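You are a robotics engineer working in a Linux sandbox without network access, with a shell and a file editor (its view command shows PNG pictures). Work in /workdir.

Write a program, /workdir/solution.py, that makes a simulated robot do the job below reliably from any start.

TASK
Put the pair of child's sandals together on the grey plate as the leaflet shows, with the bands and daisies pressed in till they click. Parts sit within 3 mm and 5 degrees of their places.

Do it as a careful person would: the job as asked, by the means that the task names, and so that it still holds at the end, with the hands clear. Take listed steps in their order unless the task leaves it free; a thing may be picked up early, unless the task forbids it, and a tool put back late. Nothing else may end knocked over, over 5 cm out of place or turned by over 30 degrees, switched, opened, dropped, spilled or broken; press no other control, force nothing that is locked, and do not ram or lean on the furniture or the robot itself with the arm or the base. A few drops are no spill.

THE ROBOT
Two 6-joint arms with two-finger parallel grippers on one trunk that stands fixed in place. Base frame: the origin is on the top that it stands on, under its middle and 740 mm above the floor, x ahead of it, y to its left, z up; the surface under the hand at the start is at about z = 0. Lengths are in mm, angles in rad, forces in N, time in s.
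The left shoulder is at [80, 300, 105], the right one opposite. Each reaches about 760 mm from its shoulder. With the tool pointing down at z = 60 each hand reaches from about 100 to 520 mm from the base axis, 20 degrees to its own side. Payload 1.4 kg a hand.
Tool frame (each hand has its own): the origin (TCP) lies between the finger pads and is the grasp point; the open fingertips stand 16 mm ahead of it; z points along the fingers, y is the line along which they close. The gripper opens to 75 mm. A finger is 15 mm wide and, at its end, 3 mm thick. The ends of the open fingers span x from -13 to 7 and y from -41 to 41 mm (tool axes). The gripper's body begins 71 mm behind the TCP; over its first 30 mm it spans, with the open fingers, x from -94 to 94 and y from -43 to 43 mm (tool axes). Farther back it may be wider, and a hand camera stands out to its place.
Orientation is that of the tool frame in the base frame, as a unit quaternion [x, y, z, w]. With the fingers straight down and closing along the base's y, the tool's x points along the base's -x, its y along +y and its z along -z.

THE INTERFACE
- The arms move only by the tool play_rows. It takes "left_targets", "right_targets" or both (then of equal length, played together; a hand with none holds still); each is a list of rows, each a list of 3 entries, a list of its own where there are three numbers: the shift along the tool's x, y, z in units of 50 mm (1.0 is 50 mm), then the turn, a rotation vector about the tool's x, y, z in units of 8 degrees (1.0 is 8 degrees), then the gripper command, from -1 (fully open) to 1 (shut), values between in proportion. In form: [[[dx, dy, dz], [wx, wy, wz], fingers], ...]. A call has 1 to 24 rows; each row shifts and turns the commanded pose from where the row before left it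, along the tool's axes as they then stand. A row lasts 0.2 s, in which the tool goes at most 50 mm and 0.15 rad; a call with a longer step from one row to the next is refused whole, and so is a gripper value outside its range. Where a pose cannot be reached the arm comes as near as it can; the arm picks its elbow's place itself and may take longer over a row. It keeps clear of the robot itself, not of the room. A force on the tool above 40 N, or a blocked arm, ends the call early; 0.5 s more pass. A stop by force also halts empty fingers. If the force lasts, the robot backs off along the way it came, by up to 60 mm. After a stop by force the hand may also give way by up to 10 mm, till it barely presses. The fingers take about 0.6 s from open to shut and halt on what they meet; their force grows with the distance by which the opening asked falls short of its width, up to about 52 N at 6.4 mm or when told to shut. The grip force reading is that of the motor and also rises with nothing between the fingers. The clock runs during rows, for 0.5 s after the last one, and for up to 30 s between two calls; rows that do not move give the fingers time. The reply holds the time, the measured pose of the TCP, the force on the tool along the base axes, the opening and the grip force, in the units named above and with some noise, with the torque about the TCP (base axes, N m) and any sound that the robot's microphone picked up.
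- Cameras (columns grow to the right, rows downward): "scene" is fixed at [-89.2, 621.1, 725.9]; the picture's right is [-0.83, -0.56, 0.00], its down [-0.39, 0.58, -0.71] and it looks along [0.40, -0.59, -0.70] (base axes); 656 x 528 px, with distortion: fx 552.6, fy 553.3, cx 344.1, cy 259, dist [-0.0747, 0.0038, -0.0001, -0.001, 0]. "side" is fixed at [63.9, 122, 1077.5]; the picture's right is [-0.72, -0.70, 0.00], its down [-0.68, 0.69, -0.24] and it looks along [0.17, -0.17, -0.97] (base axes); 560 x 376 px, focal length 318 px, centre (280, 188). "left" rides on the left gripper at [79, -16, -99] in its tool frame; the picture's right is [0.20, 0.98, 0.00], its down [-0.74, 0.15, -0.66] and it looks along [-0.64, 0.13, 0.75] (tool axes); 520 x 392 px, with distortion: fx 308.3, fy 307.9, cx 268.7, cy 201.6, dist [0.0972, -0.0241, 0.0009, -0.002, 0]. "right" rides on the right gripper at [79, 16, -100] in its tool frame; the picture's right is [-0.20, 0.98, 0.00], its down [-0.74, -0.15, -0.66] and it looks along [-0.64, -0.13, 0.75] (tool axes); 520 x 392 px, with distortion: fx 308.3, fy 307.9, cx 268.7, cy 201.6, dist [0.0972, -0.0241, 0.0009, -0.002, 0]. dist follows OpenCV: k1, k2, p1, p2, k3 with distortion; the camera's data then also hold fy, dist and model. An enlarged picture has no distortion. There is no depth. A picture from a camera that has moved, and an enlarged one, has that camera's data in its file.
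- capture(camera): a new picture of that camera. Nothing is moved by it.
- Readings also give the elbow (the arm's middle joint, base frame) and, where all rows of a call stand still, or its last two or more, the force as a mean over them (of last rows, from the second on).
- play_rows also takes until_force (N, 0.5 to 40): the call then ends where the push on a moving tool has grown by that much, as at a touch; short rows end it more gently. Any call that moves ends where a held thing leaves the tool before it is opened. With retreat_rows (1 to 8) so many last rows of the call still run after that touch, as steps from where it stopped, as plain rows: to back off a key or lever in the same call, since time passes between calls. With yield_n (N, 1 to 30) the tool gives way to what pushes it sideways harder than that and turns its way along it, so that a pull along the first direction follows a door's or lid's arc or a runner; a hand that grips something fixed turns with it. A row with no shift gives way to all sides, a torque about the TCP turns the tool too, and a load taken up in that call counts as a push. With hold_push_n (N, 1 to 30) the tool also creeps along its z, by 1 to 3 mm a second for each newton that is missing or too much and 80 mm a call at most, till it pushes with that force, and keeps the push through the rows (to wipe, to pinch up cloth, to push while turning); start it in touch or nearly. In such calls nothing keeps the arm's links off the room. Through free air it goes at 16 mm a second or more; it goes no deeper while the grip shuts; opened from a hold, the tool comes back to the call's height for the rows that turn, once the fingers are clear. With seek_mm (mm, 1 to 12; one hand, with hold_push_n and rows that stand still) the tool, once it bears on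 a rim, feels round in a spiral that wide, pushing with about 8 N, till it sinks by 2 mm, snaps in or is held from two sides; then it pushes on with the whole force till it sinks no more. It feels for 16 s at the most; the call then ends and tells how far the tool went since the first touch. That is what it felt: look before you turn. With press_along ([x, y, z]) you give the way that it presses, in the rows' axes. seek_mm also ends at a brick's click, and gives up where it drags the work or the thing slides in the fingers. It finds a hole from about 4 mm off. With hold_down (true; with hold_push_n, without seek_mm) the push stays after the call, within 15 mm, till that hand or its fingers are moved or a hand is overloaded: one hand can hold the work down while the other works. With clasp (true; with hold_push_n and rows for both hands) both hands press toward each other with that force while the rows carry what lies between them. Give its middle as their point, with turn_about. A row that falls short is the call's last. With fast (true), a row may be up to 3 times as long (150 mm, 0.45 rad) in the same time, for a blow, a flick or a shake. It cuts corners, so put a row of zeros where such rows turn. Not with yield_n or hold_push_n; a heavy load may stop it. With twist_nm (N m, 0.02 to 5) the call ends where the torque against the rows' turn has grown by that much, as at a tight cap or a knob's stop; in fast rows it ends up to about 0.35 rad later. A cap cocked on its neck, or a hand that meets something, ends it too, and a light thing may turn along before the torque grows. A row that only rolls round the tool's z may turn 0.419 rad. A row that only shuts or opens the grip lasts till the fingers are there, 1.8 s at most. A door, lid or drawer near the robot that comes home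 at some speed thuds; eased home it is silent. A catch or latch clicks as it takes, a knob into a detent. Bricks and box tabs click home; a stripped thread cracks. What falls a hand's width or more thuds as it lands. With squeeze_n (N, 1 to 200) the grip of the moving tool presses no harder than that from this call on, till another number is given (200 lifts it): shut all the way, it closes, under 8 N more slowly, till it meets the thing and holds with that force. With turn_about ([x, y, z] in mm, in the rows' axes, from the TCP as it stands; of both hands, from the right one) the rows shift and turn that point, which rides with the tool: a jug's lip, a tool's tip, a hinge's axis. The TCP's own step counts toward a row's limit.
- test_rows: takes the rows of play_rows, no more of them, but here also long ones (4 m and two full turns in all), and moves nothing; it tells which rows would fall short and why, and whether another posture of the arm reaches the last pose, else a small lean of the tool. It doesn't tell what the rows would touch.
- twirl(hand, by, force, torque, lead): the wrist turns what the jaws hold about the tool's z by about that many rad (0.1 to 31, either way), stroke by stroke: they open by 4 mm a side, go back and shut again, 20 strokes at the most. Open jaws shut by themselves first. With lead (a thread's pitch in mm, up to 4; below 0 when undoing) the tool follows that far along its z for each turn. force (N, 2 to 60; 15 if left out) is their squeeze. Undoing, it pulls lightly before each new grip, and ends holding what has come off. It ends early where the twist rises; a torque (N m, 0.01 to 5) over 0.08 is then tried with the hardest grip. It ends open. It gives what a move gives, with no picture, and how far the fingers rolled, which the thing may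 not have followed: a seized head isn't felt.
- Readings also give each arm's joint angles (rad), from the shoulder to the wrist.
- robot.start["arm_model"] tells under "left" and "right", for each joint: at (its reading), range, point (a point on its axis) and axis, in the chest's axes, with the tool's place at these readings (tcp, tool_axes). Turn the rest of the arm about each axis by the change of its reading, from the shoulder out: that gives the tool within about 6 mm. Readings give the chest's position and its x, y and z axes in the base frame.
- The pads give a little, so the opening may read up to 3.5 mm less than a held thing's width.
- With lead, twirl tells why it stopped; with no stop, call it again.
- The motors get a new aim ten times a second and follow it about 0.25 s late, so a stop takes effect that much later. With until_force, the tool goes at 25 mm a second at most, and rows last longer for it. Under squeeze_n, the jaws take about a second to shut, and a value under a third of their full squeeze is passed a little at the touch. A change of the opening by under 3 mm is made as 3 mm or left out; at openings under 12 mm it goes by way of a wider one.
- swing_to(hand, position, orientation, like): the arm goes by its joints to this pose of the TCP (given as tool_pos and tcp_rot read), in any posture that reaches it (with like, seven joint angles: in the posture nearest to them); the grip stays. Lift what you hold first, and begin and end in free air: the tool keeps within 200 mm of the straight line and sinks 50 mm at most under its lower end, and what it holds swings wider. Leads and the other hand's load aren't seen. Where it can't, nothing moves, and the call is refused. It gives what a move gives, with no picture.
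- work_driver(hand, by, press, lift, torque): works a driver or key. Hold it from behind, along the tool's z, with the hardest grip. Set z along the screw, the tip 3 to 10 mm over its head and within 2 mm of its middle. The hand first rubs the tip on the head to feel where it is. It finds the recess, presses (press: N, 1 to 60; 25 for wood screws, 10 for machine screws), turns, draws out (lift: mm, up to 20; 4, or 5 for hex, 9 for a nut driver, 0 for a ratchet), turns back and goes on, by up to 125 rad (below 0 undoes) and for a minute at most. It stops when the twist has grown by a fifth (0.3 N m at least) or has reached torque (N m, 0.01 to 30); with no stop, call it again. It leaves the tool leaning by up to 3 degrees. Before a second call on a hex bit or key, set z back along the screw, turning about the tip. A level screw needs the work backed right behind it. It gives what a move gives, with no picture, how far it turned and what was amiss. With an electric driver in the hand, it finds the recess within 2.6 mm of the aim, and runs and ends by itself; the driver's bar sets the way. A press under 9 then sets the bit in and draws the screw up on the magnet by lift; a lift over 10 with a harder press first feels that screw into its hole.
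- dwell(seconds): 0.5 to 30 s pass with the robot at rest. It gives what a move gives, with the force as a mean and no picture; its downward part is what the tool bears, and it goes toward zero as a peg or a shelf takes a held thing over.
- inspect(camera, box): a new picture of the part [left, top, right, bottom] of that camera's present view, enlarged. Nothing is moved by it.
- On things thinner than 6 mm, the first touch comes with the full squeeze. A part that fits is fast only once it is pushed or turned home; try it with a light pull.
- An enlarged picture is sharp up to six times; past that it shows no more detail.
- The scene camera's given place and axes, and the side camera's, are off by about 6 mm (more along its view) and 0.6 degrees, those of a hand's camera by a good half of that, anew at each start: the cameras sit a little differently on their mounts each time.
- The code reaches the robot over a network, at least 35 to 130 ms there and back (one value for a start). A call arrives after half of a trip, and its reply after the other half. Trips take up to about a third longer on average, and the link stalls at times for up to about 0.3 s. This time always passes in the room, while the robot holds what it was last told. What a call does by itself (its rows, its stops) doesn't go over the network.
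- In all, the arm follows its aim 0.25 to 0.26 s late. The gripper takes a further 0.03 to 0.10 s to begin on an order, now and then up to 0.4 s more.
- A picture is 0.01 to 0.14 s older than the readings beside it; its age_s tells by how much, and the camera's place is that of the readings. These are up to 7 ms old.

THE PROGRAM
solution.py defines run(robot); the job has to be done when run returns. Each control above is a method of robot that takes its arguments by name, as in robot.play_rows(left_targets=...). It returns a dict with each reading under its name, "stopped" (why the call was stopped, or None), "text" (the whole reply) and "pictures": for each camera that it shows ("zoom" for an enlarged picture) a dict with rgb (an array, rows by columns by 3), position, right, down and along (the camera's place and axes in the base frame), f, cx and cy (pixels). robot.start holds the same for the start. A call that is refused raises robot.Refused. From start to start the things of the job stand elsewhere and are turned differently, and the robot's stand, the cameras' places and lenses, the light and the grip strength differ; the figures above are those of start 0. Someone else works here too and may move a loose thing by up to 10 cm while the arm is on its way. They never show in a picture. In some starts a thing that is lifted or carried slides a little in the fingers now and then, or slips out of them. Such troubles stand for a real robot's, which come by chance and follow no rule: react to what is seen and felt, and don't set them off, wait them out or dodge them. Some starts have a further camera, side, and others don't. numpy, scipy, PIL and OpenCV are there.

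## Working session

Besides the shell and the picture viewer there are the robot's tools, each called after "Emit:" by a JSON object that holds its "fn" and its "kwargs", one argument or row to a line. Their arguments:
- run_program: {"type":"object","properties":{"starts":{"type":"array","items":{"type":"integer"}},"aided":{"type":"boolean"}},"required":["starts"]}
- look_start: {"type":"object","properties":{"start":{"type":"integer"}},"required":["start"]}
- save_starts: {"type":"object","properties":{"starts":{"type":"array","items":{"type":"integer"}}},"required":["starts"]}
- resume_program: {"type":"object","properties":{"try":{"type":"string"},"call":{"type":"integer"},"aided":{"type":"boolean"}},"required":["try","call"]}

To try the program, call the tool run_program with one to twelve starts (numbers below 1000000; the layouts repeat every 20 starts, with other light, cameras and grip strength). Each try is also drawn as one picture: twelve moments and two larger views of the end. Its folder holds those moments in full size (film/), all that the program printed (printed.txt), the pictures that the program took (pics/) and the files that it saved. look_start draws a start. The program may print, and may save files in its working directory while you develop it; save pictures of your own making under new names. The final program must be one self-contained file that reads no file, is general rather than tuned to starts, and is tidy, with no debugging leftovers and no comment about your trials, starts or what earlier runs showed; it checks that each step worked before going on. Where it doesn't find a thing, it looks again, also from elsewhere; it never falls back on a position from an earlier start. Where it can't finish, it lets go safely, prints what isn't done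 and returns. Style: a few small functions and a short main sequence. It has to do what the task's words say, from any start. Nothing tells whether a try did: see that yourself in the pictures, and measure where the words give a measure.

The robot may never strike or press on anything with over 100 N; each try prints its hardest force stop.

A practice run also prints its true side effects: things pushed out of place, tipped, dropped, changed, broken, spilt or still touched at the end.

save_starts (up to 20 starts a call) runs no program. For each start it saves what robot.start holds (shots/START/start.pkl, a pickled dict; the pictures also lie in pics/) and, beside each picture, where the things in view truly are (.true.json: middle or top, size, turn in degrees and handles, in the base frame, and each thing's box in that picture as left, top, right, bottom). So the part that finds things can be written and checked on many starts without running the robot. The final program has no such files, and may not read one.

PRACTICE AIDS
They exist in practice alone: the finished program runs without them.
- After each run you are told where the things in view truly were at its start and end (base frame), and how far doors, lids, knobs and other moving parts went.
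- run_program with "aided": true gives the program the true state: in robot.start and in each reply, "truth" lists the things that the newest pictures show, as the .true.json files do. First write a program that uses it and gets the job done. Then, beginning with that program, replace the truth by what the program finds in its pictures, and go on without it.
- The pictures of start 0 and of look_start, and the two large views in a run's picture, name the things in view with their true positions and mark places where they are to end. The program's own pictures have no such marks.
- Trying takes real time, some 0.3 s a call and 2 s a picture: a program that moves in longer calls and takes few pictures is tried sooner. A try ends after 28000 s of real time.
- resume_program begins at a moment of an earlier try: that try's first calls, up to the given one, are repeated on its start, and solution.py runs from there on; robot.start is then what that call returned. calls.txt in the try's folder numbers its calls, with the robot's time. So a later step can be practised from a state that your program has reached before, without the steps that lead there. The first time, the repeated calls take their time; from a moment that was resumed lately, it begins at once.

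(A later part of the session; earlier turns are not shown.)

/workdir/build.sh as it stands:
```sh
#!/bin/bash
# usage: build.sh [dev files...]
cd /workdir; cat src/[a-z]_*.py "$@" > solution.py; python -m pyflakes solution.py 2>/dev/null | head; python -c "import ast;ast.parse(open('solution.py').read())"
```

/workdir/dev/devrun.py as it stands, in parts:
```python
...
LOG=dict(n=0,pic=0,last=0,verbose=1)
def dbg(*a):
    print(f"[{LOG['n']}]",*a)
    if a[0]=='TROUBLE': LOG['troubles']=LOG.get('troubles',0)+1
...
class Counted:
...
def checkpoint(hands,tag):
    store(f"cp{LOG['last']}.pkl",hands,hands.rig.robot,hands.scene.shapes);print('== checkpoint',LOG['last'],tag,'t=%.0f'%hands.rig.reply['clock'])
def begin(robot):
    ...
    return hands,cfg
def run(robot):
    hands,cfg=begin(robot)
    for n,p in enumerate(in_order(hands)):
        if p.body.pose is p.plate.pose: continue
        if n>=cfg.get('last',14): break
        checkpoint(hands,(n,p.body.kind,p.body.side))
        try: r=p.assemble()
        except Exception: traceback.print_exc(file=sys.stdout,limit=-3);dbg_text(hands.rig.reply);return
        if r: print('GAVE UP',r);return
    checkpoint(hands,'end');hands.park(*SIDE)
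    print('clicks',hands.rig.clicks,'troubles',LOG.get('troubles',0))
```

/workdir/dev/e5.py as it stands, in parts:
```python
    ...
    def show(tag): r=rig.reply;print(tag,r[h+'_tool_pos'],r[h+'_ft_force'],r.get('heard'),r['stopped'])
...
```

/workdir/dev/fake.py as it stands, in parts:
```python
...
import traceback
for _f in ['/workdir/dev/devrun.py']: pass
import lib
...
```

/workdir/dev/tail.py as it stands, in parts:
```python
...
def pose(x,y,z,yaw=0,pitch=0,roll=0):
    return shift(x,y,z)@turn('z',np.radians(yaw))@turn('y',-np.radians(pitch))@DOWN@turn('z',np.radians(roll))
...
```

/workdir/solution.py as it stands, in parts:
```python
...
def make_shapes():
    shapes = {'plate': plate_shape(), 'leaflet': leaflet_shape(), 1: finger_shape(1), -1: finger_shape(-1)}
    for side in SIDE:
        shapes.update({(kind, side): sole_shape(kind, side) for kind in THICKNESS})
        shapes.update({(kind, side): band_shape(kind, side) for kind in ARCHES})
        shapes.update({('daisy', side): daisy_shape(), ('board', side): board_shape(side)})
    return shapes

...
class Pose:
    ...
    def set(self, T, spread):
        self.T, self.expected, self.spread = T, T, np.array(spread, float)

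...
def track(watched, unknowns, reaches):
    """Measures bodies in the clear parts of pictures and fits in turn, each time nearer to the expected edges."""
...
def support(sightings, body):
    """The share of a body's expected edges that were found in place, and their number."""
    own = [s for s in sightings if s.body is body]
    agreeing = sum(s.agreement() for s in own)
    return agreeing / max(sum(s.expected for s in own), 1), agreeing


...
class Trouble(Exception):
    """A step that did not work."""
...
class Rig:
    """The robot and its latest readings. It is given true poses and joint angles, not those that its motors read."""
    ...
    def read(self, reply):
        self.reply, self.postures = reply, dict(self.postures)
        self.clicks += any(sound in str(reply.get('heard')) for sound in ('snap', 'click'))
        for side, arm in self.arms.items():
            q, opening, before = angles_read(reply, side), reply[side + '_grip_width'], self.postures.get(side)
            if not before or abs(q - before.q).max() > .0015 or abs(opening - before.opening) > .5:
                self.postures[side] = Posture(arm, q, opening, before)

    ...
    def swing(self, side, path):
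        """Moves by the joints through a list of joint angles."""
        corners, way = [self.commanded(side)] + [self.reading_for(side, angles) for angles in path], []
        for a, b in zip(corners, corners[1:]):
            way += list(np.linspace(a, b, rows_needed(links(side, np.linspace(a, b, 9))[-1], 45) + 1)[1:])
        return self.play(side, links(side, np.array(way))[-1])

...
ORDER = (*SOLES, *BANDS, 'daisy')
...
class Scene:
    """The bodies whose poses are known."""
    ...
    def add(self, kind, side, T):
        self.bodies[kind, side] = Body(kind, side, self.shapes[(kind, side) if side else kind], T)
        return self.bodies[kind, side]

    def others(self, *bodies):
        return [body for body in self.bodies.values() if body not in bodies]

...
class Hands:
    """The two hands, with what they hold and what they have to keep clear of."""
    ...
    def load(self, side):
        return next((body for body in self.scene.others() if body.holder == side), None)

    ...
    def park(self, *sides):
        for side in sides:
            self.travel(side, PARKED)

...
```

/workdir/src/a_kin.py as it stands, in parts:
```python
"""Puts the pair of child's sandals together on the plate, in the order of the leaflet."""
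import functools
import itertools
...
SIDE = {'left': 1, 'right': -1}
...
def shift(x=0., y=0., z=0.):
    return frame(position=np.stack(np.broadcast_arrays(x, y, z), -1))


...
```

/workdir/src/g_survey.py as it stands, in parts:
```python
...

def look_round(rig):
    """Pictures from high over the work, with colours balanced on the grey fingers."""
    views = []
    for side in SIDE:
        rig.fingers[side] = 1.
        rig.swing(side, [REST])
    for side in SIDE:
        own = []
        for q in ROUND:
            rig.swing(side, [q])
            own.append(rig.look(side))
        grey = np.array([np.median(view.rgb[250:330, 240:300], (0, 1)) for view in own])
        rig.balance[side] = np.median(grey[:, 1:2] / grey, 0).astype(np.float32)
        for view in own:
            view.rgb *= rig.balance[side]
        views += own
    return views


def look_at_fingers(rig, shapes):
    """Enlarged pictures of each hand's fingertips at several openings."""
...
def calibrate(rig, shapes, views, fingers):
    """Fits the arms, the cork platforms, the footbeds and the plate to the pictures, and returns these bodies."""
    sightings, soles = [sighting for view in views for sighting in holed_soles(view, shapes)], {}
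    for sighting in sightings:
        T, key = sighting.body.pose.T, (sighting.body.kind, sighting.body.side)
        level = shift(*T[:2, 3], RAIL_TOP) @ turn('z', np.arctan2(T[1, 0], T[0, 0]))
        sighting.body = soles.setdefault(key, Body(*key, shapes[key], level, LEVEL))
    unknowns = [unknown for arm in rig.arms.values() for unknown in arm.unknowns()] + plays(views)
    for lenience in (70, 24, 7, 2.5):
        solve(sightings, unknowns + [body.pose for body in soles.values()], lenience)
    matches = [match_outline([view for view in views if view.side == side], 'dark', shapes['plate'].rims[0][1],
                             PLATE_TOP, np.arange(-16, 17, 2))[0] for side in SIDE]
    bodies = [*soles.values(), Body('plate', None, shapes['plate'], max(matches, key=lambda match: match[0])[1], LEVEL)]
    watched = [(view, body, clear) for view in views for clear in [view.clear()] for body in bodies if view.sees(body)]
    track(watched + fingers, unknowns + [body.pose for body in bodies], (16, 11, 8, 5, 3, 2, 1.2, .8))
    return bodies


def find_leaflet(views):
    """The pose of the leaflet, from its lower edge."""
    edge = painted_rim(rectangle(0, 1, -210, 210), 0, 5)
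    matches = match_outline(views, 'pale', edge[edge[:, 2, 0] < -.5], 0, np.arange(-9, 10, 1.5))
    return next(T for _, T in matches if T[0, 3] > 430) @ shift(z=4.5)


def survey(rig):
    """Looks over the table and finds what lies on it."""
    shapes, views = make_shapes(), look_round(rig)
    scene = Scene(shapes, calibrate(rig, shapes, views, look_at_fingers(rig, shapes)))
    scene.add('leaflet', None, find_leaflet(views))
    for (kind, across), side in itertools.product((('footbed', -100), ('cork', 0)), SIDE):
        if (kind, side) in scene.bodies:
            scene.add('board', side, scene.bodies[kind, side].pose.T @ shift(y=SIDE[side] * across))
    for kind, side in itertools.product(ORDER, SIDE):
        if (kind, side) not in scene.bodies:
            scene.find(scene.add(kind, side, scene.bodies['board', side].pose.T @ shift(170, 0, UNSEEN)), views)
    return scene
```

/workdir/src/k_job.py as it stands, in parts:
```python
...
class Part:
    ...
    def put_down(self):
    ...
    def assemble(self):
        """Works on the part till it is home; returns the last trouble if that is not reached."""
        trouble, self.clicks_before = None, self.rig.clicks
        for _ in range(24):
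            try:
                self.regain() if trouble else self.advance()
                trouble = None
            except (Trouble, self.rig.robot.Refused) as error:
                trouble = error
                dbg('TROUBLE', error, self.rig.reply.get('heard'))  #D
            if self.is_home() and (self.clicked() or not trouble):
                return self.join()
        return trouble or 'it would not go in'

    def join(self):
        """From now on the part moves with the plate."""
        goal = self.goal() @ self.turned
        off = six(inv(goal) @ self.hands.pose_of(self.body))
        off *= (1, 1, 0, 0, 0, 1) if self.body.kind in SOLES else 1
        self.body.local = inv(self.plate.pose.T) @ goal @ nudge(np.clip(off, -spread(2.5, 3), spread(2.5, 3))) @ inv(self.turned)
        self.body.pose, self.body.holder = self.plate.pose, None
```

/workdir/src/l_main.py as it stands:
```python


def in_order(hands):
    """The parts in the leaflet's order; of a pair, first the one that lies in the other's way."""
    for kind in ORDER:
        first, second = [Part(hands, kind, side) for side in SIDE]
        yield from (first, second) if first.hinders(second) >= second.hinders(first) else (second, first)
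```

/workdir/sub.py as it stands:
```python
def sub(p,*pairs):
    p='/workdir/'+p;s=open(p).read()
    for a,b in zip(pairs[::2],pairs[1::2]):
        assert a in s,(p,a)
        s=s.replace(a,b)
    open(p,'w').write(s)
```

View /workdir/pics/m.png

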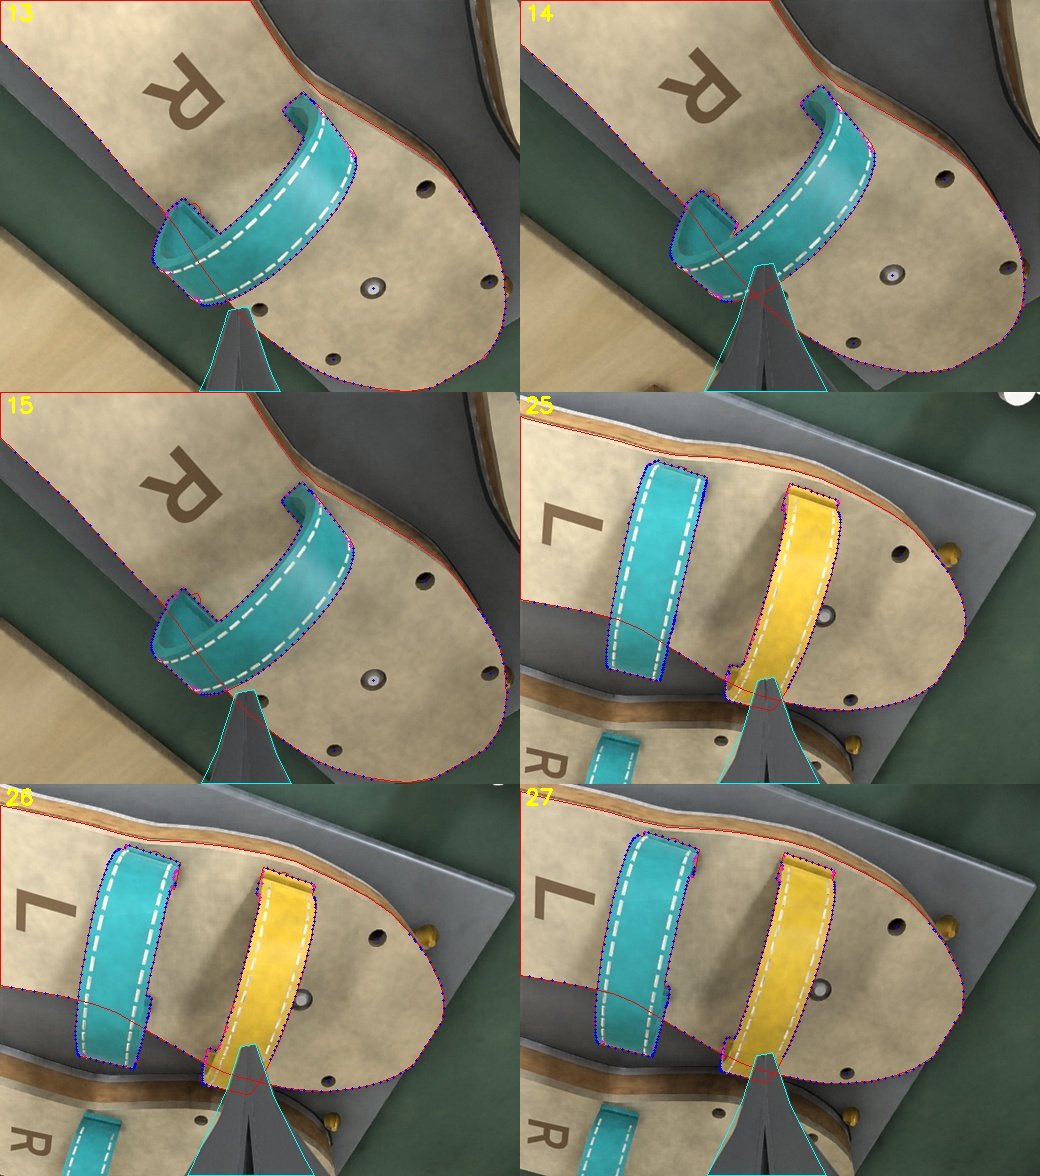

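```bash
cd /workdir; python - <<'E'
from sub import sub
sub('src/g_survey.py',
'def look_round(rig):','def look_round(rig, aside=0.):',
'''            rig.swing(side, [q])
''','''            rig.swing(side, [q + (aside, 0, 0, 0, 0, 0)])
''',
'''    """Fits the arms, the cork platforms, the footbeds and the plate to the pictures, and returns these bodies."""''',
'''    """Fits the arms, the cork platforms, the footbeds and the plate to the pictures; returns the bodies that they show."""''',
'''    track(watched + fingers, unknowns + [body.pose for body in bodies], (16, 11, 8, 5, 3, 2, 1.2, .8))
    return bodies
''','''    sightings = track(watched + fingers, unknowns + [body.pose for body in bodies], (16, 11, 8, 5, 3, 2, 1.2, .8))
    dbg('calibrated', [(body.kind, np.round(support(sightings, body), 2).tolist()) for body in bodies])  #D
    return [body for body in bodies if support(sightings, body)[0] > .3]
''',
'''def find_leaflet(views):
    """The pose of the leaflet, from its lower edge."""
''','''def leaflet_poses(views):
    """Poses that the leaflet may have, the best first, from its lower edge."""
''',
'''    return next(T for _, T in matches if T[0, 3] > 430) @ shift(z=4.5)
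''','''    return [T @ shift(z=4.5) for _, T in matches if T[0, 3] > 430]
''',
'''def survey(rig):
    """Looks over the table and finds what lies on it."""
    shapes, views = make_shapes(), look_round(rig)
    scene = Scene(shapes, calibrate(rig, shapes, views, look_at_fingers(rig, shapes)))
    scene.add('leaflet', None, find_leaflet(views))
    for (kind, across), side in itertools.product((('footbed', -100), ('cork', 0)), SIDE):
        if (kind, side) in scene.bodies:
            scene.add('board', side, scene.bodies[kind, side].pose.T @ shift(y=SIDE[side] * across))
    for kind, side in itertools.product(ORDER, SIDE):
''','''def find_fixtures(rig, shapes):
    """Looks round, if need be again from other places, till it knows the plate, the leaflet and both boards."""
    for aside in (0, .12, -.12):
        views = look_round(rig, aside)
        scene = Scene(shapes, calibrate(rig, shapes, views, look_at_fingers(rig, shapes)))
        for T in leaflet_poses(views)[:1]:
            scene.add('leaflet', None, T)
        for (kind, across), side in itertools.product((('footbed', -100), ('cork', 0)), SIDE):
            if (kind, side) in scene.bodies:
                scene.add('board', side, scene.bodies[kind, side].pose.T @ shift(y=SIDE[side] * across))
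        if {('plate', None), ('leaflet', None), ('board', 'left'), ('board', 'right')} <= set(scene.bodies):
            return scene, views
    raise Trouble('the plate, the leaflet or a parts board is nowhere to be seen')


def survey(rig):
    """Finds what lies on the table; a part that is not seen now is searched for when its turn comes."""
    scene, views = find_fixtures(rig, make_shapes())
    for kind, side in itertools.product(ORDER, SIDE):
''')
sub('src/k_job.py',
'''            except (Trouble, self.rig.robot.Refused) as error:
                trouble = error
''','''            except Exception as error:
                trouble = error
                dbg_error(error)  #D
''',
'''                return self.join()
        return trouble or 'it would not go in'
''','''                return self.join()
        if self.body.holder:
            self.put_down()
        raise Trouble(f'the {self.body.side} {self.body.kind} could not be set in: {trouble or "it would not go home"}')
''',
'''"""Works on the part till it is home; returns the last trouble if that is not reached."""''','''"""Works on the part till it is home."""''')
open('src/l_main.py','a').write('''

def withdraw(hands):
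    """Takes both hands away from the work."""
    for side in SIDE:
        with contextlib.suppress(Trouble):
            hands.park(side)


def run(robot):
    rig, hands, to_do = Rig(robot), None, list(itertools.product(ORDER, SIDE))
    try:
        hands = Hands(rig, survey(rig))
        for part in in_order(hands):
            dbg_part(part)  #D
            part.assemble()
            to_do.remove((part.body.kind, part.body.side))
        print('Both sandals are put together.')
    except Exception as error:
        dbg_error(error)  #D
        print(f'Stopped: {error}. Not done:', ', '.join(f'{side} {kind}' for kind, side in to_do))
    if hands:
        withdraw(hands)
''')
sub('src/a_kin.py','import functools','import contextlib\nimport functools')
s=open('dev/devrun.py').read()
i=s.index('def run(robot):')
s=s[:i]+'''def dbg_error(e):
    if type(e) not in (Trouble,Enough): traceback.print_exc(file=sys.stdout,limit=-3);LOG['errors']=LOG.get('errors',0)+1
class Enough(Exception): pass
def dbg_part(p):
    LOG['hands']=p.hands;n=sum(b.pose is p.plate.pose for b in p.scene.others(p.plate))
    checkpoint(p.hands,(n,p.body.kind,p.body.side))
    if n>=LOG['cfg'].get('last',14): raise Enough('enough')
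real_run,real_survey,real_order,real_Rig=run,survey,in_order,Rig
def run(robot):
    global survey,in_order
    robot=Counted(robot);cfg=LOG['cfg']=json.load(open('/workdir/dev/cfg.json'))
    if cfg.get('cp') and robot.start['clock']>1:
        hands,_=begin(robot.r)
        try:
            for p in real_order(hands):
                if p.body.pose is not p.plate.pose: dbg_part(p);p.assemble()
        except Exception as e: dbg_error(e);print('STOPPED',e)
        withdraw(hands)
    else: real_run(robot)
    print('\\n'*3+' '*1500)
    print('clicks',LOG['hands'].rig.clicks,'troubles',LOG.get('troubles',0),'errors',LOG.get('errors',0),'heard',[(n,h) for n,h,_ in LOG.get('events',[]) if h and h!='snap'])
'''
open('dev/devrun.py','w').write(s)
open('final.sh','w').write('''#!/bin/bash
cd /workdir; cat src/[a-z]_*.py | grep -v '#D$' > solution.py; python -c "import ast;ast.parse(open('solution.py').read())"; grep -n -i -E "dbg|debug" solution.py; wc solution.py
''')
E
chmod +x final.sh; echo '{}' > dev/cfg.json; ./build.sh dev/tail.py dev/devrun.py; tail -30 dev/devrun.py | head -14
```

```text
def begin(robot):
    robot=Counted(robot);cfg=json.load(open('/workdir/dev/cfg.json'))
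    if cfg.get('cp') and robot.start['clock']>1:
        hands=fetch('/workdir/runs/%s/cp%d.pkl'%tuple(cfg['cp']),robot);LOG['n']=LOG['last']=cfg['cp'][1];hands.rig.__dict__.setdefault('lag',dict.fromkeys(SIDE,np.zeros(6)));hands.rig.__dict__.setdefault('clicks',0);hands.rig.read(robot.start)
        shapes=hands.scene.shapes=make_shapes()
        for k,b in hands.scene.bodies.items(): b.shape=shapes[k if k[1] else k[0]];b.local=getattr(b,'local',np.eye(4))
    else:
        rig=Rig(robot);hands=Hands(rig,survey(rig))
    return hands,cfg
def dbg_error(e):
    if type(e) not in (Trouble,Enough): traceback.print_exc(file=sys.stdout,limit=-3);LOG['errors']=LOG.get('errors',0)+1
class Enough(Exception): pass
def dbg_part(p):
    LOG['hands']=p.hands;n=sum(b.pose is p.plate.pose for b in p.scene.others(p.plate))
```

Emit:
{"fn": "run_program", "kwargs": {
  "starts": [6,7,8,9,10,11],
  "aided": true
}}

```text
start 6: the program ran to its end; ended at 1188 s after 1068 calls; force stops 0; side effects: none; picture: runs/035_start6/film.png
truly, at the start (base frame, mm): sandal assembly plate middle [327.0, -9.0, 8.0], turned -90.0 degrees; left sandal tread middle [319.0, 192.0, 29.0], turned 1.0 degrees; left cork platform middle [317.0, 292.0, 23.0], turned 1.0 degrees; left footbed middle [314.0, 392.0, 19.0], turned 1.0 degrees; right sandal tread middle [292.0, -130.0, 26.0], turned -143.0 degrees; right cork platform middle [320.0, -291.0, 23.0], turned 0.0 degrees; right footbed middle [320.0, -391.0, 19.0], turned 0.0 degrees; instep band middle [500.0, 422.0, 23.0], turned 68.0 degrees; middle band middle [582.0, 305.0, 8.0], turned 63.0 degrees; left toe band middle [494.0, 302.0, 31.0], turned 1.0 degrees; daisy stud middle [471.0, 196.0, 15.0], turned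 120.0 degrees; instep band middle [463.0, -355.0, 16.0], turned 59.0 degrees; middle band middle [498.0, -187.0, 32.0], turned 0.0 degrees; right toe band middle [498.0, -297.0, 31.0], turned 0.0 degrees; daisy stud middle [447.0, -242.0, 21.0], turned -90.0 degrees; left sandal parts board middle [359.0, 293.0, 11.0], turned -89.0 degrees
truly, at the end (base frame, mm): sandal assembly plate middle [327.0, -9.0, 8.0], turned -90.0 degrees; left sandal tread middle [327.0, 41.0, 21.0], turned 0.0 degrees; left cork platform middle [326.0, 41.0, 21.0], turned 0.0 degrees; left footbed middle [327.0, 41.0, 31.0], turned 0.0 degrees; right sandal tread middle [328.0, -58.0, 21.0], turned -1.0 degrees; right cork platform middle [329.0, -58.0, 21.0], turned -1.0 degrees; right footbed middle [328.0, -58.0, 31.0], turned -1.0 degrees; instep band middle [320.0, 45.0, 51.0], turned 0.0 degrees; middle band middle [360.0, 41.0, 43.0], turned 0.0 degrees; left toe band middle [399.0, 39.0, 42.0], turned 0.0 degrees; daisy stud middle [399.0, 39.0, 64.0], turned 90.0 degrees; instep band middle [322.0, -62.0, 51.0], turned 179.0 degrees; middle band middle [362.0, -59.0, 43.0], turned -1.0 degrees; right toe band middle [401.0, -57.0, 42.0], turned -1.0 degrees; daisy stud middle [401.0, -57.0, 65.0], turned -91.0 degrees; duster middle [264.0, 555.0, 19.0], its own corners [[333.0, 600.0, 1.0], [312.0, 526.0, 18.0], [174.0, 504.0, 1.0], [177.0, 586.0, 11.0]], 24% lying open
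  0. ] 0.3
[962] in None None
[962]    miss [-1.   1.2  0.   0.1 -0.1 -0. ] 1.5
[964]  refine 164 daisy 0.89/85 [-0.2, -0.4, 0.6, 0.1, 0.3, -0.1] | footbed 0.80/4 [0.4, 1.0, -1.0, 0.2, 0.4, 0.3] | instep 0.98/45  | middle 0.95/132  | toe 0.96/132 
[964]    miss [-0.3 -0.6  2.4  0.1 -0.3 -0.4] 0.6
[969]  refine 165 daisy 0.93/228 [0.3, -0.9, -0.2, 0.2, 0.1, 0.2] | footbed 0.69/9 [0.2, -0.9, 0.8, 0.1, -0.1, -0.1] | instep 1.00/46  | middle 0.94/135  | toe 0.97/169 
[969]    miss [-0.3 -0.2  1.3 -0.  -0.1 -0. ] 0.4
[969] TROUBLE no hand reaches it None
[992] TROUBLE no hand reaches it None
[1003] TROUBLE no hand reaches it None
[1012] TROUBLE no hand reaches it None
[1021] TROUBLE no hand reaches it None
[1030] TROUBLE no hand reaches it None
[1039] TROUBLE no hand reaches it None
[1048] TROUBLE no hand reaches it None
[1057] TROUBLE no hand reaches it None
Stopped: the right daisy could not be set in: it would not go home. Not done: right daisy



                                                                                                                                                                                                                                                                                                                                                                                                                                                                                                                                                                                                                                                                                                                                                                                                                                                                                                                                                                                                                                                                                                                                                                                                                                                                                                                                                                                                                                                                                                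                                                            
clicks 7 troubles 10 errors 0 heard []

start 7: the program ran to its end; ended at 626 s after 620 calls; force stops 0; side effects: none; picture: runs/035_start7/film.png
truly, at the start (base frame, mm): sandal assembly plate middle [303.0, 61.0, 8.0], turned -90.0 degrees; left sandal tread middle [323.0, 257.0, 29.0], turned 0.0 degrees; left cork platform middle [323.0, 357.0, 23.0], turned 0.0 degrees; left footbed middle [323.0, 457.0, 19.0], turned 0.0 degrees; right sandal tread middle [238.0, -68.0, 24.0], turned -16.0 degrees; right cork platform middle [313.0, -216.0, 23.0], turned 1.0 degrees; right footbed middle [315.0, -316.0, 19.0], turned 1.0 degrees; instep band middle [578.0, 465.0, 8.0], turned 160.0 degrees; middle band middle [467.0, 203.0, 13.0], turned -50.0 degrees; left toe band middle [585.0, 358.0, 8.0], turned 26.0 degrees; daisy stud middle [453.0, 384.0, 15.0], turned 178.0 degrees; instep band middle [493.0, -322.0, 40.0], turned 1.0 degrees; middle band middle [488.0, -107.0, 32.0], turned 1.0 degrees; right toe band middle [491.0, -217.0, 31.0], turned 1.0 degrees; daisy stud middle [446.0, -231.0, 15.0], turned 105.0 degrees; left sandal parts board middle [365.0, 358.0, 11.0], turned -90.0 degrees
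truly, at the end (base frame, mm): sandal assembly plate middle [303.0, 61.0, 8.0], turned -90.0 degrees; left sandal tread middle [303.0, 110.0, 21.0], turned 0.0 degrees; left cork platform middle [302.0, 110.0, 21.0], turned 0.0 degrees; left footbed middle [302.0, 110.0, 31.0], turned 0.0 degrees; right sandal tread middle [304.0, 11.0, 21.0], turned 0.0 degrees; right cork platform middle [303.0, 11.0, 21.0], turned 0.0 degrees; right footbed middle [303.0, 11.0, 31.0], turned 0.0 degrees; instep band middle [168.0, 257.0, 8.0], turned 40.0 degrees; middle band middle [467.0, 203.0, 13.0], turned -50.0 degrees; left toe band middle [585.0, 358.0, 8.0], turned 26.0 degrees; daisy stud middle [453.0, 384.0, 15.0], turned 178.0 degrees; instep band middle [297.0, 7.0, 51.0], turned 0.0 degrees; middle band middle [486.0, -112.0, 32.0], turned 0.0 degrees; right toe band middle [487.0, -222.0, 31.0], turned 0.0 degrees; daisy stud middle [445.0, -237.0, 14.0], turned 99.0 degrees; left sandal parts board middle [365.0, 358.0, 11.0], turned -90.0 degrees
BLE a place is out of reach None
[611] TROUBLE a place is out of reach None
[611] TROUBLE a place is out of reach None
[611] TROUBLE a place is out of reach None
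[611] TROUBLE a place is out of reach None
[611] TROUBLE a place is out of reach None
[611] TROUBLE a place is out of reach None
[611] TROUBLE a place is out of reach None
[611] TROUBLE a place is out of reach None
[611] TROUBLE a place is out of reach None
[611] TROUBLE a place is out of reach None
[611] TROUBLE a place is out of reach None
[611] TROUBLE a place is out of reach None
[611] TROUBLE a place is out of reach None
[611] TROUBLE a place is out of reach None
[611] TROUBLE a place is out of reach None
[611] TROUBLE a place is out of reach None
[611] put down [ 172.  271.    8.  105.   38. -104.]
Stopped: the left instep could not be set in: a place is out of reach. Not done: left instep, left middle, right middle, left toe, right toe, left daisy, right daisy
[620] way left 2



                                                                                                                                                                                                                                                                                                                                                                                                                                                                                                                                                                                                                                                                                                                                                                                                                                                                                                                                                                                                                                                                                                                                                                                                                                                                                                                                                                                                                                                                                                                                                            
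clicks 1 troubles 24 errors 0 heard []

start 8: the program ran to its end; ended at 1160 s after 1017 calls; force stops 0; side effects: none; picture: runs/035_start8/film.png
truly, at the start (base frame, mm): sandal assembly plate middle [259.0, -20.0, 8.0], turned -90.0 degrees; left sandal tread middle [270.0, 160.0, 29.0], turned 0.0 degrees; left cork platform middle [271.0, 260.0, 23.0], turned 0.0 degrees; left footbed middle [272.0, 360.0, 19.0], turned 0.0 degrees; right sandal tread middle [273.0, -207.0, 29.0], turned 0.0 degrees; right cork platform middle [273.0, -307.0, 23.0], turned 0.0 degrees; right footbed middle [273.0, -407.0, 19.0], turned 0.0 degrees; instep band middle [513.0, 361.0, 8.0], turned -152.0 degrees; middle band middle [412.0, 20.0, 8.0], turned 3.0 degrees; left toe band middle [517.0, 260.0, 8.0], turned 15.0 degrees; daisy stud middle [410.0, 117.0, 15.0], turned 54.0 degrees; instep band middle [459.0, -439.0, 19.0], turned 105.0 degrees; middle band middle [451.0, -203.0, 32.0], turned 0.0 degrees; right toe band middle [451.0, -313.0, 31.0], turned 0.0 degrees; daisy stud middle [411.0, -170.0, 15.0], turned 117.0 degrees; right sandal parts board middle [315.0, -308.0, 11.0], turned -90.0 degrees
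truly, at the end (base frame, mm): sandal assembly plate middle [259.0, -20.0, 8.0], turned -90.0 degrees; left sandal tread middle [260.0, 30.0, 21.0], turned 0.0 degrees; left cork platform middle [259.0, 31.0, 21.0], turned 0.0 degrees; left footbed middle [259.0, 30.0, 31.0], turned 0.0 degrees; right sandal tread middle [258.0, -70.0, 21.0], turned 0.0 degrees; right cork platform middle [258.0, -69.0, 21.0], turned 1.0 degrees; right footbed middle [258.0, -70.0, 31.0], turned 1.0 degrees; instep band middle [253.0, 34.0, 51.0], turned 180.0 degrees; middle band middle [293.0, 31.0, 43.0], turned -180.0 degrees; left toe band middle [332.0, 28.0, 42.0], turned 0.0 degrees; daisy stud middle [332.0, 28.0, 64.0], turned 27.0 degrees; instep band middle [252.0, -73.0, 51.0], turned -179.0 degrees; middle band middle [292.0, -69.0, 43.0], turned 1.0 degrees; right toe band middle [331.0, -66.0, 42.0], turned 0.0 degrees; daisy stud middle [331.0, -66.0, 64.0], turned 151.0 degrees; duster middle [214.0, 505.0, 19.0], its own corners [[283.0, 550.0, 1.0], [262.0, 476.0, 18.0], [124.0, 454.0, 1.0], [127.0, 536.0, 11.0]], 24% lying open
, 0.5, -0.2] | footbed 0.00/0 [0.0, -0.5, -0.3, -0.0, 0.0, 0.7] | instep 0.16/4  | middle 0.32/25  | toe 0.74/67 
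[1002]    miss [-1.2  0.8 28.   1.2  0.8 -1.4] 1.6
[1005]  refine 176 daisy 0.75/61 [-0.3, 0.3, 0.1, 0.1, 0.1, 0.4] | footbed 0.67/8 [-0.9, 0.2, -2.0, 0.1, -0.2, -0.3] | instep 0.00/0  | middle 0.93/77  | toe 0.42/32 
[1005]    miss [ 1.6 -0.1 16.9 -0.1 -0.   0.7] 1.6
[1008]  refine 177 daisy 0.78/63 [-0.1, -0.0, 0.1, 0.1, -0.1, -0.3] | footbed 0.43/6 [-0.3, 0.5, -0.4, -0.0, -0.3, -0.1] | instep 0.00/0  | middle 0.90/83  | toe 0.56/44 
[1008]    miss [ 0.2 -1.6  9.7 -0.2  0.1  0. ] 1.6
[1011] HEARD snap
[1011] in stopped in row 3  snap
[1011]    miss [ 2.9  0.5  5.4  0.  -0.8  0. ] 3.0
[1015]  refine 178 daisy 0.98/109 [0.1, -0.8, 0.5, 1.3, 2.1, -0.1] | footbed 0.48/10 [0.3, -0.3, -0.2, 0.1, 0.1, -0.1] | instep 0.00/0  | middle 0.99/75  | toe 0.43/36 
[1015]    miss [ 2.7  0.2  6.3  1.3  1.1 -0. ] 2.6
Both sandals are put together.



                                                                                                                                                                                                                                                                                                                                                                                                                                                                                                                                                                                                                                                                                                                                                                                                                                                                                                                                                                                                                                                                                                                                                                                                                                                                                                                                                                                                                                                                                                                                                            
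clicks 8 troubles 0 errors 0 heard []

start 9: the program ran to its end; ended at 1280 s after 1216 calls; force stops 0; side effects: none; picture: runs/035_start9/film.png
truly, at the start (base frame, mm): sandal assembly plate middle [264.0, 24.0, 8.0], turned -96.0 degrees; left sandal tread middle [273.0, 207.0, 29.0], turned 0.0 degrees; left cork platform middle [273.0, 307.0, 23.0], turned 0.0 degrees; left footbed middle [273.0, 407.0, 19.0], turned 0.0 degrees; right sandal tread middle [179.0, -113.0, 21.0], turned -155.0 degrees; right cork platform middle [260.0, -272.0, 23.0], turned 3.0 degrees; right footbed middle [264.0, -372.0, 19.0], turned 3.0 degrees; instep band middle [513.0, 432.0, 8.0], turned -23.0 degrees; middle band middle [443.0, 257.0, 30.0], turned -95.0 degrees; left toe band middle [495.0, 335.0, 8.0], turned 78.0 degrees; daisy stud middle [429.0, 138.0, 12.0], turned 177.0 degrees; instep band middle [442.0, -375.0, 40.0], turned 3.0 degrees; middle band middle [433.0, -160.0, 32.0], turned 3.0 degrees; right toe band middle [438.0, -270.0, 31.0], turned 3.0 degrees; daisy stud middle [386.0, -180.0, 15.0], turned -80.0 degrees; left sandal parts board middle [315.0, 308.0, 11.0], turned -90.0 degrees
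truly, at the end (base frame, mm): sandal assembly plate middle [264.0, 24.0, 8.0], turned -96.0 degrees; left sandal tread middle [268.0, 74.0, 21.0], turned -5.0 degrees; left cork platform middle [268.0, 74.0, 21.0], turned -5.0 degrees; left footbed middle [268.0, 74.0, 31.0], turned -5.0 degrees; right sandal tread middle [258.0, -25.0, 21.0], turned -6.0 degrees; right cork platform middle [257.0, -25.0, 21.0], turned -6.0 degrees; right footbed middle [257.0, -25.0, 31.0], turned -6.0 degrees; instep band middle [263.0, 78.0, 51.0], turned 174.0 degrees; middle band middle [302.0, 71.0, 43.0], turned -5.0 degrees; left toe band middle [340.0, 65.0, 42.0], turned -6.0 degrees; daisy stud middle [340.0, 65.0, 64.0], turned 83.0 degrees; instep band middle [251.0, -28.0, 51.0], turned -6.0 degrees; middle band middle [291.0, -28.0, 43.0], turned -6.0 degrees; right toe band middle [330.0, -30.0, 42.0], turned -6.0 degrees; daisy stud middle [330.0, -30.0, 64.0], turned -37.0 degrees; left sandal parts board middle [315.0, 308.0, 11.0], turned -90.0 degrees
5, -1.7] | footbed 0.36/21 [0.1, 0.3, 0.3, -0.1, -0.1, 0.0] | instep 0.77/24  | middle 0.95/180  | toe 0.93/152 
[1198]    miss [ 0.   0.3  1.  -0.5  0.5 -0.9] 0.2
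[1204] way left 2
[1205]  refine 202 daisy 0.99/113 [0.8, 0.4, 0.7, -0.6, -0.2, -0.7] | footbed 0.86/12 [0.7, 0.2, -0.2, -0.1, -0.2, -0.0] | instep 0.93/13  | middle 0.99/82  | toe 0.99/80 
[1208]  refine 203 daisy 0.98/96 [0.3, 0.6, 0.4, -0.0, -0.2, 0.2] | footbed 0.91/10 [-0.3, -0.0, -0.7, -0.2, -0.0, 0.0] | instep 0.94/16  | middle 0.92/79  | toe 0.99/79 
[1210] over [ 0.06 -1.05  2.1  -0.04 -0.13 -0.12] [0.1, 0.0, 0.8]
[1211] HEARD snap
[1211] press left 20 stopped in row 16 snap [ 0.09  1.22 -3.13 -0.1  -1.16 -0.17] [-3.0, 3.3, 2.0]
[1214]  refine 204 daisy 0.98/117 [0.7, 1.0, 0.3, -0.4, -0.1, 0.2] | footbed 0.92/11 [0.6, 0.1, 0.4, -0.1, 0.1, 0.3] | instep 0.93/13  | middle 0.95/92  | toe 0.99/82 
[1214]    miss [-0.4  1.8  3.  -0.5 -0.1 -1.5] 1.8
Both sandals are put together.



                                                                                                                                                                                                                                                                                                                                                                                                                                                                                                                                                                                                                                                                                                                                                                                                                                                                                                                                                                                                                                                                                                                                                                                                                                                                                                                                                                                                                                                                                                                                                            
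clicks 8 troubles 3 errors 0 heard []

start 10: the program ran to its end; ended at 1046 s after 954 calls; force stops 0; side effects: none; picture: runs/035_start10/film.png
truly, at the start (base frame, mm): sandal assembly plate middle [330.0, -75.0, 8.0], turned -90.0 degrees; left sandal tread middle [275.0, 54.0, 26.0], turned 42.0 degrees; left cork platform middle [323.0, 207.0, 23.0], turned 0.0 degrees; left footbed middle [323.0, 307.0, 19.0], turned 0.0 degrees; right sandal tread middle [269.0, -236.0, 26.0], turned -179.0 degrees; right cork platform middle [317.0, -365.0, 23.0], turned 3.0 degrees; right footbed middle [322.0, -465.0, 19.0], turned 3.0 degrees; instep band middle [478.0, 372.0, 13.0], turned -114.0 degrees; middle band middle [501.0, 103.0, 32.0], turned 0.0 degrees; left toe band middle [546.0, 220.0, 25.0], turned 86.0 degrees; daisy stud middle [462.0, 93.0, 15.0], turned -29.0 degrees; instep band middle [553.0, -469.0, 8.0], turned -166.0 degrees; middle band middle [490.0, -252.0, 32.0], turned 3.0 degrees; right toe band middle [495.0, -362.0, 31.0], turned 3.0 degrees; daisy stud middle [453.0, -300.0, 17.0], turned -92.0 degrees; right sandal parts board middle [359.0, -363.0, 11.0], turned -87.0 degrees
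truly, at the end (base frame, mm): sandal assembly plate middle [330.0, -75.0, 8.0], turned -90.0 degrees; left sandal tread middle [330.0, -25.0, 21.0], turned 0.0 degrees; left cork platform middle [330.0, -24.0, 21.0], turned 0.0 degrees; left footbed middle [330.0, -24.0, 31.0], turned 0.0 degrees; right sandal tread middle [331.0, -123.0, 21.0], turned -1.0 degrees; right cork platform middle [332.0, -123.0, 21.0], turned -1.0 degrees; right footbed middle [331.0, -123.0, 31.0], turned -1.0 degrees; instep band middle [324.0, -20.0, 51.0], turned 0.0 degrees; middle band middle [364.0, -24.0, 43.0], turned 0.0 degrees; left toe band middle [547.0, 200.0, 13.0], turned -32.0 degrees; daisy stud middle [462.0, 93.0, 15.0], turned -29.0 degrees; instep band middle [325.0, -127.0, 51.0], turned -1.0 degrees; middle band middle [365.0, -124.0, 43.0], turned -1.0 degrees; right toe band middle [494.0, -362.0, 31.0], turned 2.0 degrees; daisy stud middle [453.0, -301.0, 17.0], turned -93.0 degrees; duster middle [264.0, 455.0, 19.0], its own corners [[333.0, 500.0, 1.0], [312.0, 426.0, 18.0], [174.0, 404.0, 1.0], [177.0, 486.0, 11.0]], 24% lying open
1, -0.2, 0.2, -0.1, 0.2, -0.3] | instep 0.76/115 
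[834]    miss [ 0.1 -0.7  2.5  0.1 -0.5 -0.4] 0.8
== checkpoint 833 (10, 'toe', 'left') t=889
[834] pick toe left left [-0.   0.  21.7] 16.0 tilt 22.0 at [540. 222.  17.   8.   5.  86.]
[840]  refine 139 toe 0.00/0 [0.0, 0.0, 0.0, 0.0, -0.0, 0.0]
[840]  refine 140 toe 0.06/7 [0.2, -1.1, -0.7, 2.4, -2.2, 0.0]
[843] TROUBLE it is not where it should be None
[853] TROUBLE no grasp reaches it None
[862] TROUBLE no grasp reaches it None
[871] TROUBLE no grasp reaches it None
[880] TROUBLE no grasp reaches it None
[889] TROUBLE no grasp reaches it None
[898] TROUBLE no grasp reaches it None
[907] TROUBLE no grasp reaches it None
[916] TROUBLE no grasp reaches it None
[925] TROUBLE no grasp reaches it None
[934] TROUBLE no grasp reaches it None
[943] TROUBLE no grasp reaches it None
Stopped: the left toe could not be set in: it would not go home. Not done: left toe, right toe, left daisy, right daisy



                                                                                                                                                                                                                                                                                                                                                                                                                                                                                                                                                                                                                                                                                                                                                                                                                                                                                                                                                                                                                                                                                                                                                                                                                                                                                                                                                                                                                                                                                                                                                  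          
clicks 4 troubles 13 errors 0 heard []

start 11: the program ran to its end; ended at 1123 s after 955 calls; force stops 0; side effects: none; picture: runs/035_start11/film.png
truly, at the start (base frame, mm): sandal assembly plate middle [280.0, 25.0, 8.0], turned -90.0 degrees; left sandal tread middle [238.0, 200.0, 29.0], turned 4.0 degrees; left cork platform middle [273.0, 307.0, 23.0], turned 0.0 degrees; left footbed middle [273.0, 407.0, 19.0], turned 0.0 degrees; right sandal tread middle [286.0, -135.0, 26.0], turned 6.0 degrees; right cork platform middle [262.0, -271.0, 23.0], turned 6.0 degrees; right footbed middle [271.0, -370.0, 19.0], turned 6.0 degrees; instep band middle [469.0, 457.0, 9.0], turned -135.0 degrees; middle band middle [503.0, 278.0, 8.0], turned 41.0 degrees; left toe band middle [451.0, 313.0, 31.0], turned 0.0 degrees; daisy stud middle [399.0, 152.0, 7.0], turned -155.0 degrees; instep band middle [508.0, -333.0, 30.0], turned -98.0 degrees; middle band middle [466.0, -171.0, 22.0], turned 5.0 degrees; right toe band middle [430.0, -310.0, 16.0], turned -179.0 degrees; daisy stud middle [383.0, -209.0, 21.0], turned -84.0 degrees; left sandal parts board middle [315.0, 308.0, 11.0], turned -90.0 degrees
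truly, at the end (base frame, mm): sandal assembly plate middle [280.0, 25.0, 8.0], turned -90.0 degrees; left sandal tread middle [279.0, 74.0, 21.0], turned 0.0 degrees; left cork platform middle [279.0, 74.0, 21.0], turned 0.0 degrees; left footbed middle [279.0, 74.0, 31.0], turned 0.0 degrees; right sandal tread middle [280.0, -23.0, 21.0], turned 0.0 degrees; right cork platform middle [279.0, -23.0, 21.0], turned 0.0 degrees; right footbed middle [280.0, -23.0, 31.0], turned 0.0 degrees; instep band middle [273.0, 78.0, 51.0], turned 0.0 degrees; middle band middle [312.0, 74.0, 43.0], turned 180.0 degrees; left toe band middle [351.0, 71.0, 42.0], turned -180.0 degrees; daisy stud middle [351.0, 71.0, 64.0], turned -149.0 degrees; instep band middle [273.0, -26.0, 51.0], turned 0.0 degrees; middle band middle [313.0, -23.0, 43.0], turned 0.0 degrees; right toe band middle [352.0, -20.0, 42.0], turned 180.0 degrees; daisy stud middle [352.0, -20.0, 64.0], turned -29.0 degrees; left sandal parts board middle [316.0, 310.0, 11.0], turned -90.0 degrees
.9, 0.6, 0.6, -0.1, 0.4, -0.3] | footbed 0.84/53 [-0.8, 0.8, 0.1, 0.2, -0.1, -0.2] | instep 0.40/6  | middle 0.63/112  | toe 0.98/118 
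[938]    miss [ 0.5 -0.1  1.   0.5  0.8 -0.2] 0.4
[944]  refine 162 daisy 0.99/110 [2.9, -1.5, 0.1, 0.5, 0.4, -0.1] | footbed 1.00/41 [2.5, -0.3, -0.6, -0.2, 0.2, -0.2] | instep 0.00/0  | middle 0.79/89  | toe 0.97/65 
[947]  refine 163 daisy 0.96/88 [0.2, -0.4, 0.2, -0.2, -0.0, -0.2] | footbed 1.00/39 [0.1, 0.1, -0.3, -0.1, 0.0, -0.1] | instep 0.00/0  | middle 0.57/63  | toe 0.97/62 
[949] over [-0.16  0.29  0.03  0.08  0.11  0.31] [-0.4, 0.1, 1.2]
[950] HEARD snap
[950] press left 20 stopped in row 15 snap [-0.53 -1.37 -3.95 -1.27 -0.21  0.36] [-2.1, 2.4, 4.3]
[953]  refine 164 daisy 1.00/113 [-0.3, -1.7, -0.5, 0.1, -0.2, -0.0] | footbed 1.00/39 [-0.5, -0.9, -0.0, -0.1, 0.0, -0.4] | instep 0.00/0  | middle 0.53/58  | toe 1.00/63 
[953]    miss [-1.3 -0.9  2.3  0.8  0.   0.3] 1.5
Both sandals are put together.



                                                                                                                                                                                                                                                                                                                                                                                                                                                                                                                                                                                                                                                                                                                                                                                                                                                                                                                                                                                                                                                                                                                                                                                                                                                                                                                                                                                                                                                                                                                                                            
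clicks 8 troubles 0 errors 0 heard []
```

```bash
cd /workdir; for s in 6 7 8 9 10 11; do echo "== $s"; grep -E "calibrated" runs/035_start$s/printed.txt | cut -c1-220;  grep -E "TROUBLE|put down|way .* None|Trace" runs/035_start$s/printed.txt | cut -c1-100 | uniq -f1 -c | head -12; done; grep -h "press " runs/035_start*/printed.txt | cut -c1-130 | awk '{print $4}' | sort | uniq -c
```

```text
== 6
[88] calibrated [('cork', [1.0, 896.0]), ('footbed', [0.99, 1379.0]), ('cork', [0.96, 784.0]), ('footbed', [0.98, 1290.0]), ('plate', [0.87, 3397.0])]
     10 [917] TROUBLE no hand reaches it None
== 7
[88] calibrated [('footbed', [0.86, 1150.0]), ('cork', [1.0, 816.0]), ('cork', [1.0, 1040.0]), ('footbed', [0.99, 1514.0]), ('plate', [0.92, 3661.0])]
      1 [424] put down [237. 206.   9.  -0.   0.  -5.]
     24 [611] TROUBLE a place is out of reach None
      1 [611] put down [ 172.  271.    8.  105.   38. -104.]
== 8
[88] calibrated [('cork', [1.0, 864.0]), ('footbed', [0.88, 1221.0]), ('cork', [0.98, 752.0]), ('footbed', [0.99, 969.0]), ('plate', [0.96, 3393.0])]
== 9
[88] calibrated [('footbed', [0.9, 1033.0]), ('cork', [0.96, 816.0]), ('footbed', [0.97, 1062.0]), ('cork', [0.98, 800.0]), ('plate', [0.91, 3102.0])]
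      1 [341] TROUBLE stopped in row 5 (right hand): the held thing left the tool; the commanded pose is now
      1 [348] put down [ 245. -302.    8.    0.    0.  -83.]
      1 [891] put down [410. -75.  10.   2.   1. 104.]
      1 [907] TROUBLE it is not where it should be None
      1 [1050] TROUBLE a place is out of reach None
      1 [1129] put down [294. 139.  12. -11. 117. 121.]
== 10
[88] calibrated [('footbed', [0.98, 1770.0]), ('cork', [0.99, 1136.0]), ('footbed', [0.97, 908.0]), ('cork', [1.0, 640.0]), ('plate', [0.86, 3554.0])]
      1 [144] put down [151. 134.   0.  -0.  -0. -99.]
      2 [651] TROUBLE it is not where it should be None
     11 [853] TROUBLE no grasp reaches it None
== 11
[88] calibrated [('footbed', [0.99, 943.0]), ('cork', [0.98, 752.0]), ('footbed', [0.99, 1204.0]), ('cork', [1.0, 912.0]), ('plate', [0.96, 3529.0])]
     33 20
      1 26
      1 30
```

```bash
cd /workdir; grep -n "checkpoint" runs/035_start7/printed.txt | tail -3; sed -n '/checkpoint.*(7,/,$p' runs/035_start7/printed.txt | cut -c1-170 | head -60
```

```text
198:== checkpoint 470 (5, 'footbed', 'right') t=444
218:== checkpoint 513 (6, 'instep', 'right') t=487
258:== checkpoint 599 (7, 'instep', 'left') t=586
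== checkpoint 599 (7, 'instep', 'left') t=586
[600] pick instep left left [ 0.06 26.03 30.3 ] 3.15 tilt 15.0 at [ 587.  470.    8.  125.    5. -124.]
[603] way left 2
[604]  refine 98 instep 0.92/140 [3.0, 1.2, 1.3, -0.1, 0.6, -0.8]
[607]  refine 99 instep 0.90/131 [0.0, -1.0, -0.7, 0.1, 0.0, -0.2]
[609] closed in [-0.73 -0.38 -1.85  0.19  0.48 -0.13] None
[611] grip left width 5.4 for 3.15 force 31.2
[611] TROUBLE a place is out of reach None
[611] TROUBLE a place is out of reach None
[611] TROUBLE a place is out of reach None
[611] TROUBLE a place is out of reach None
[611] TROUBLE a place is out of reach None
[611] TROUBLE a place is out of reach None
[611] TROUBLE a place is out of reach None
[611] TROUBLE a place is out of reach None
[611] TROUBLE a place is out of reach None
[611] TROUBLE a place is out of reach None
[611] TROUBLE a place is out of reach None
[611] TROUBLE a place is out of reach None
[611] TROUBLE a place is out of reach None
[611] TROUBLE a place is out of reach None
[611] TROUBLE a place is out of reach None
[611] TROUBLE a place is out of reach None
[611] TROUBLE a place is out of reach None
[611] TROUBLE a place is out of reach None
[611] TROUBLE a place is out of reach None
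[611] TROUBLE a place is out of reach None
[611] TROUBLE a place is out of reach None
[611] TROUBLE a place is out of reach None
[611] TROUBLE a place is out of reach None
[611] TROUBLE a place is out of reach None
[611] put down [ 172.  271.    8.  105.   38. -104.]
Stopped: the left instep could not be set in: a place is out of reach. Not done: left instep, left middle, right middle, left toe, right toe, left daisy, right daisy
[620] way left 2



                                                                                                                                                                          
clicks 1 troubles 24 errors 0 heard []
```

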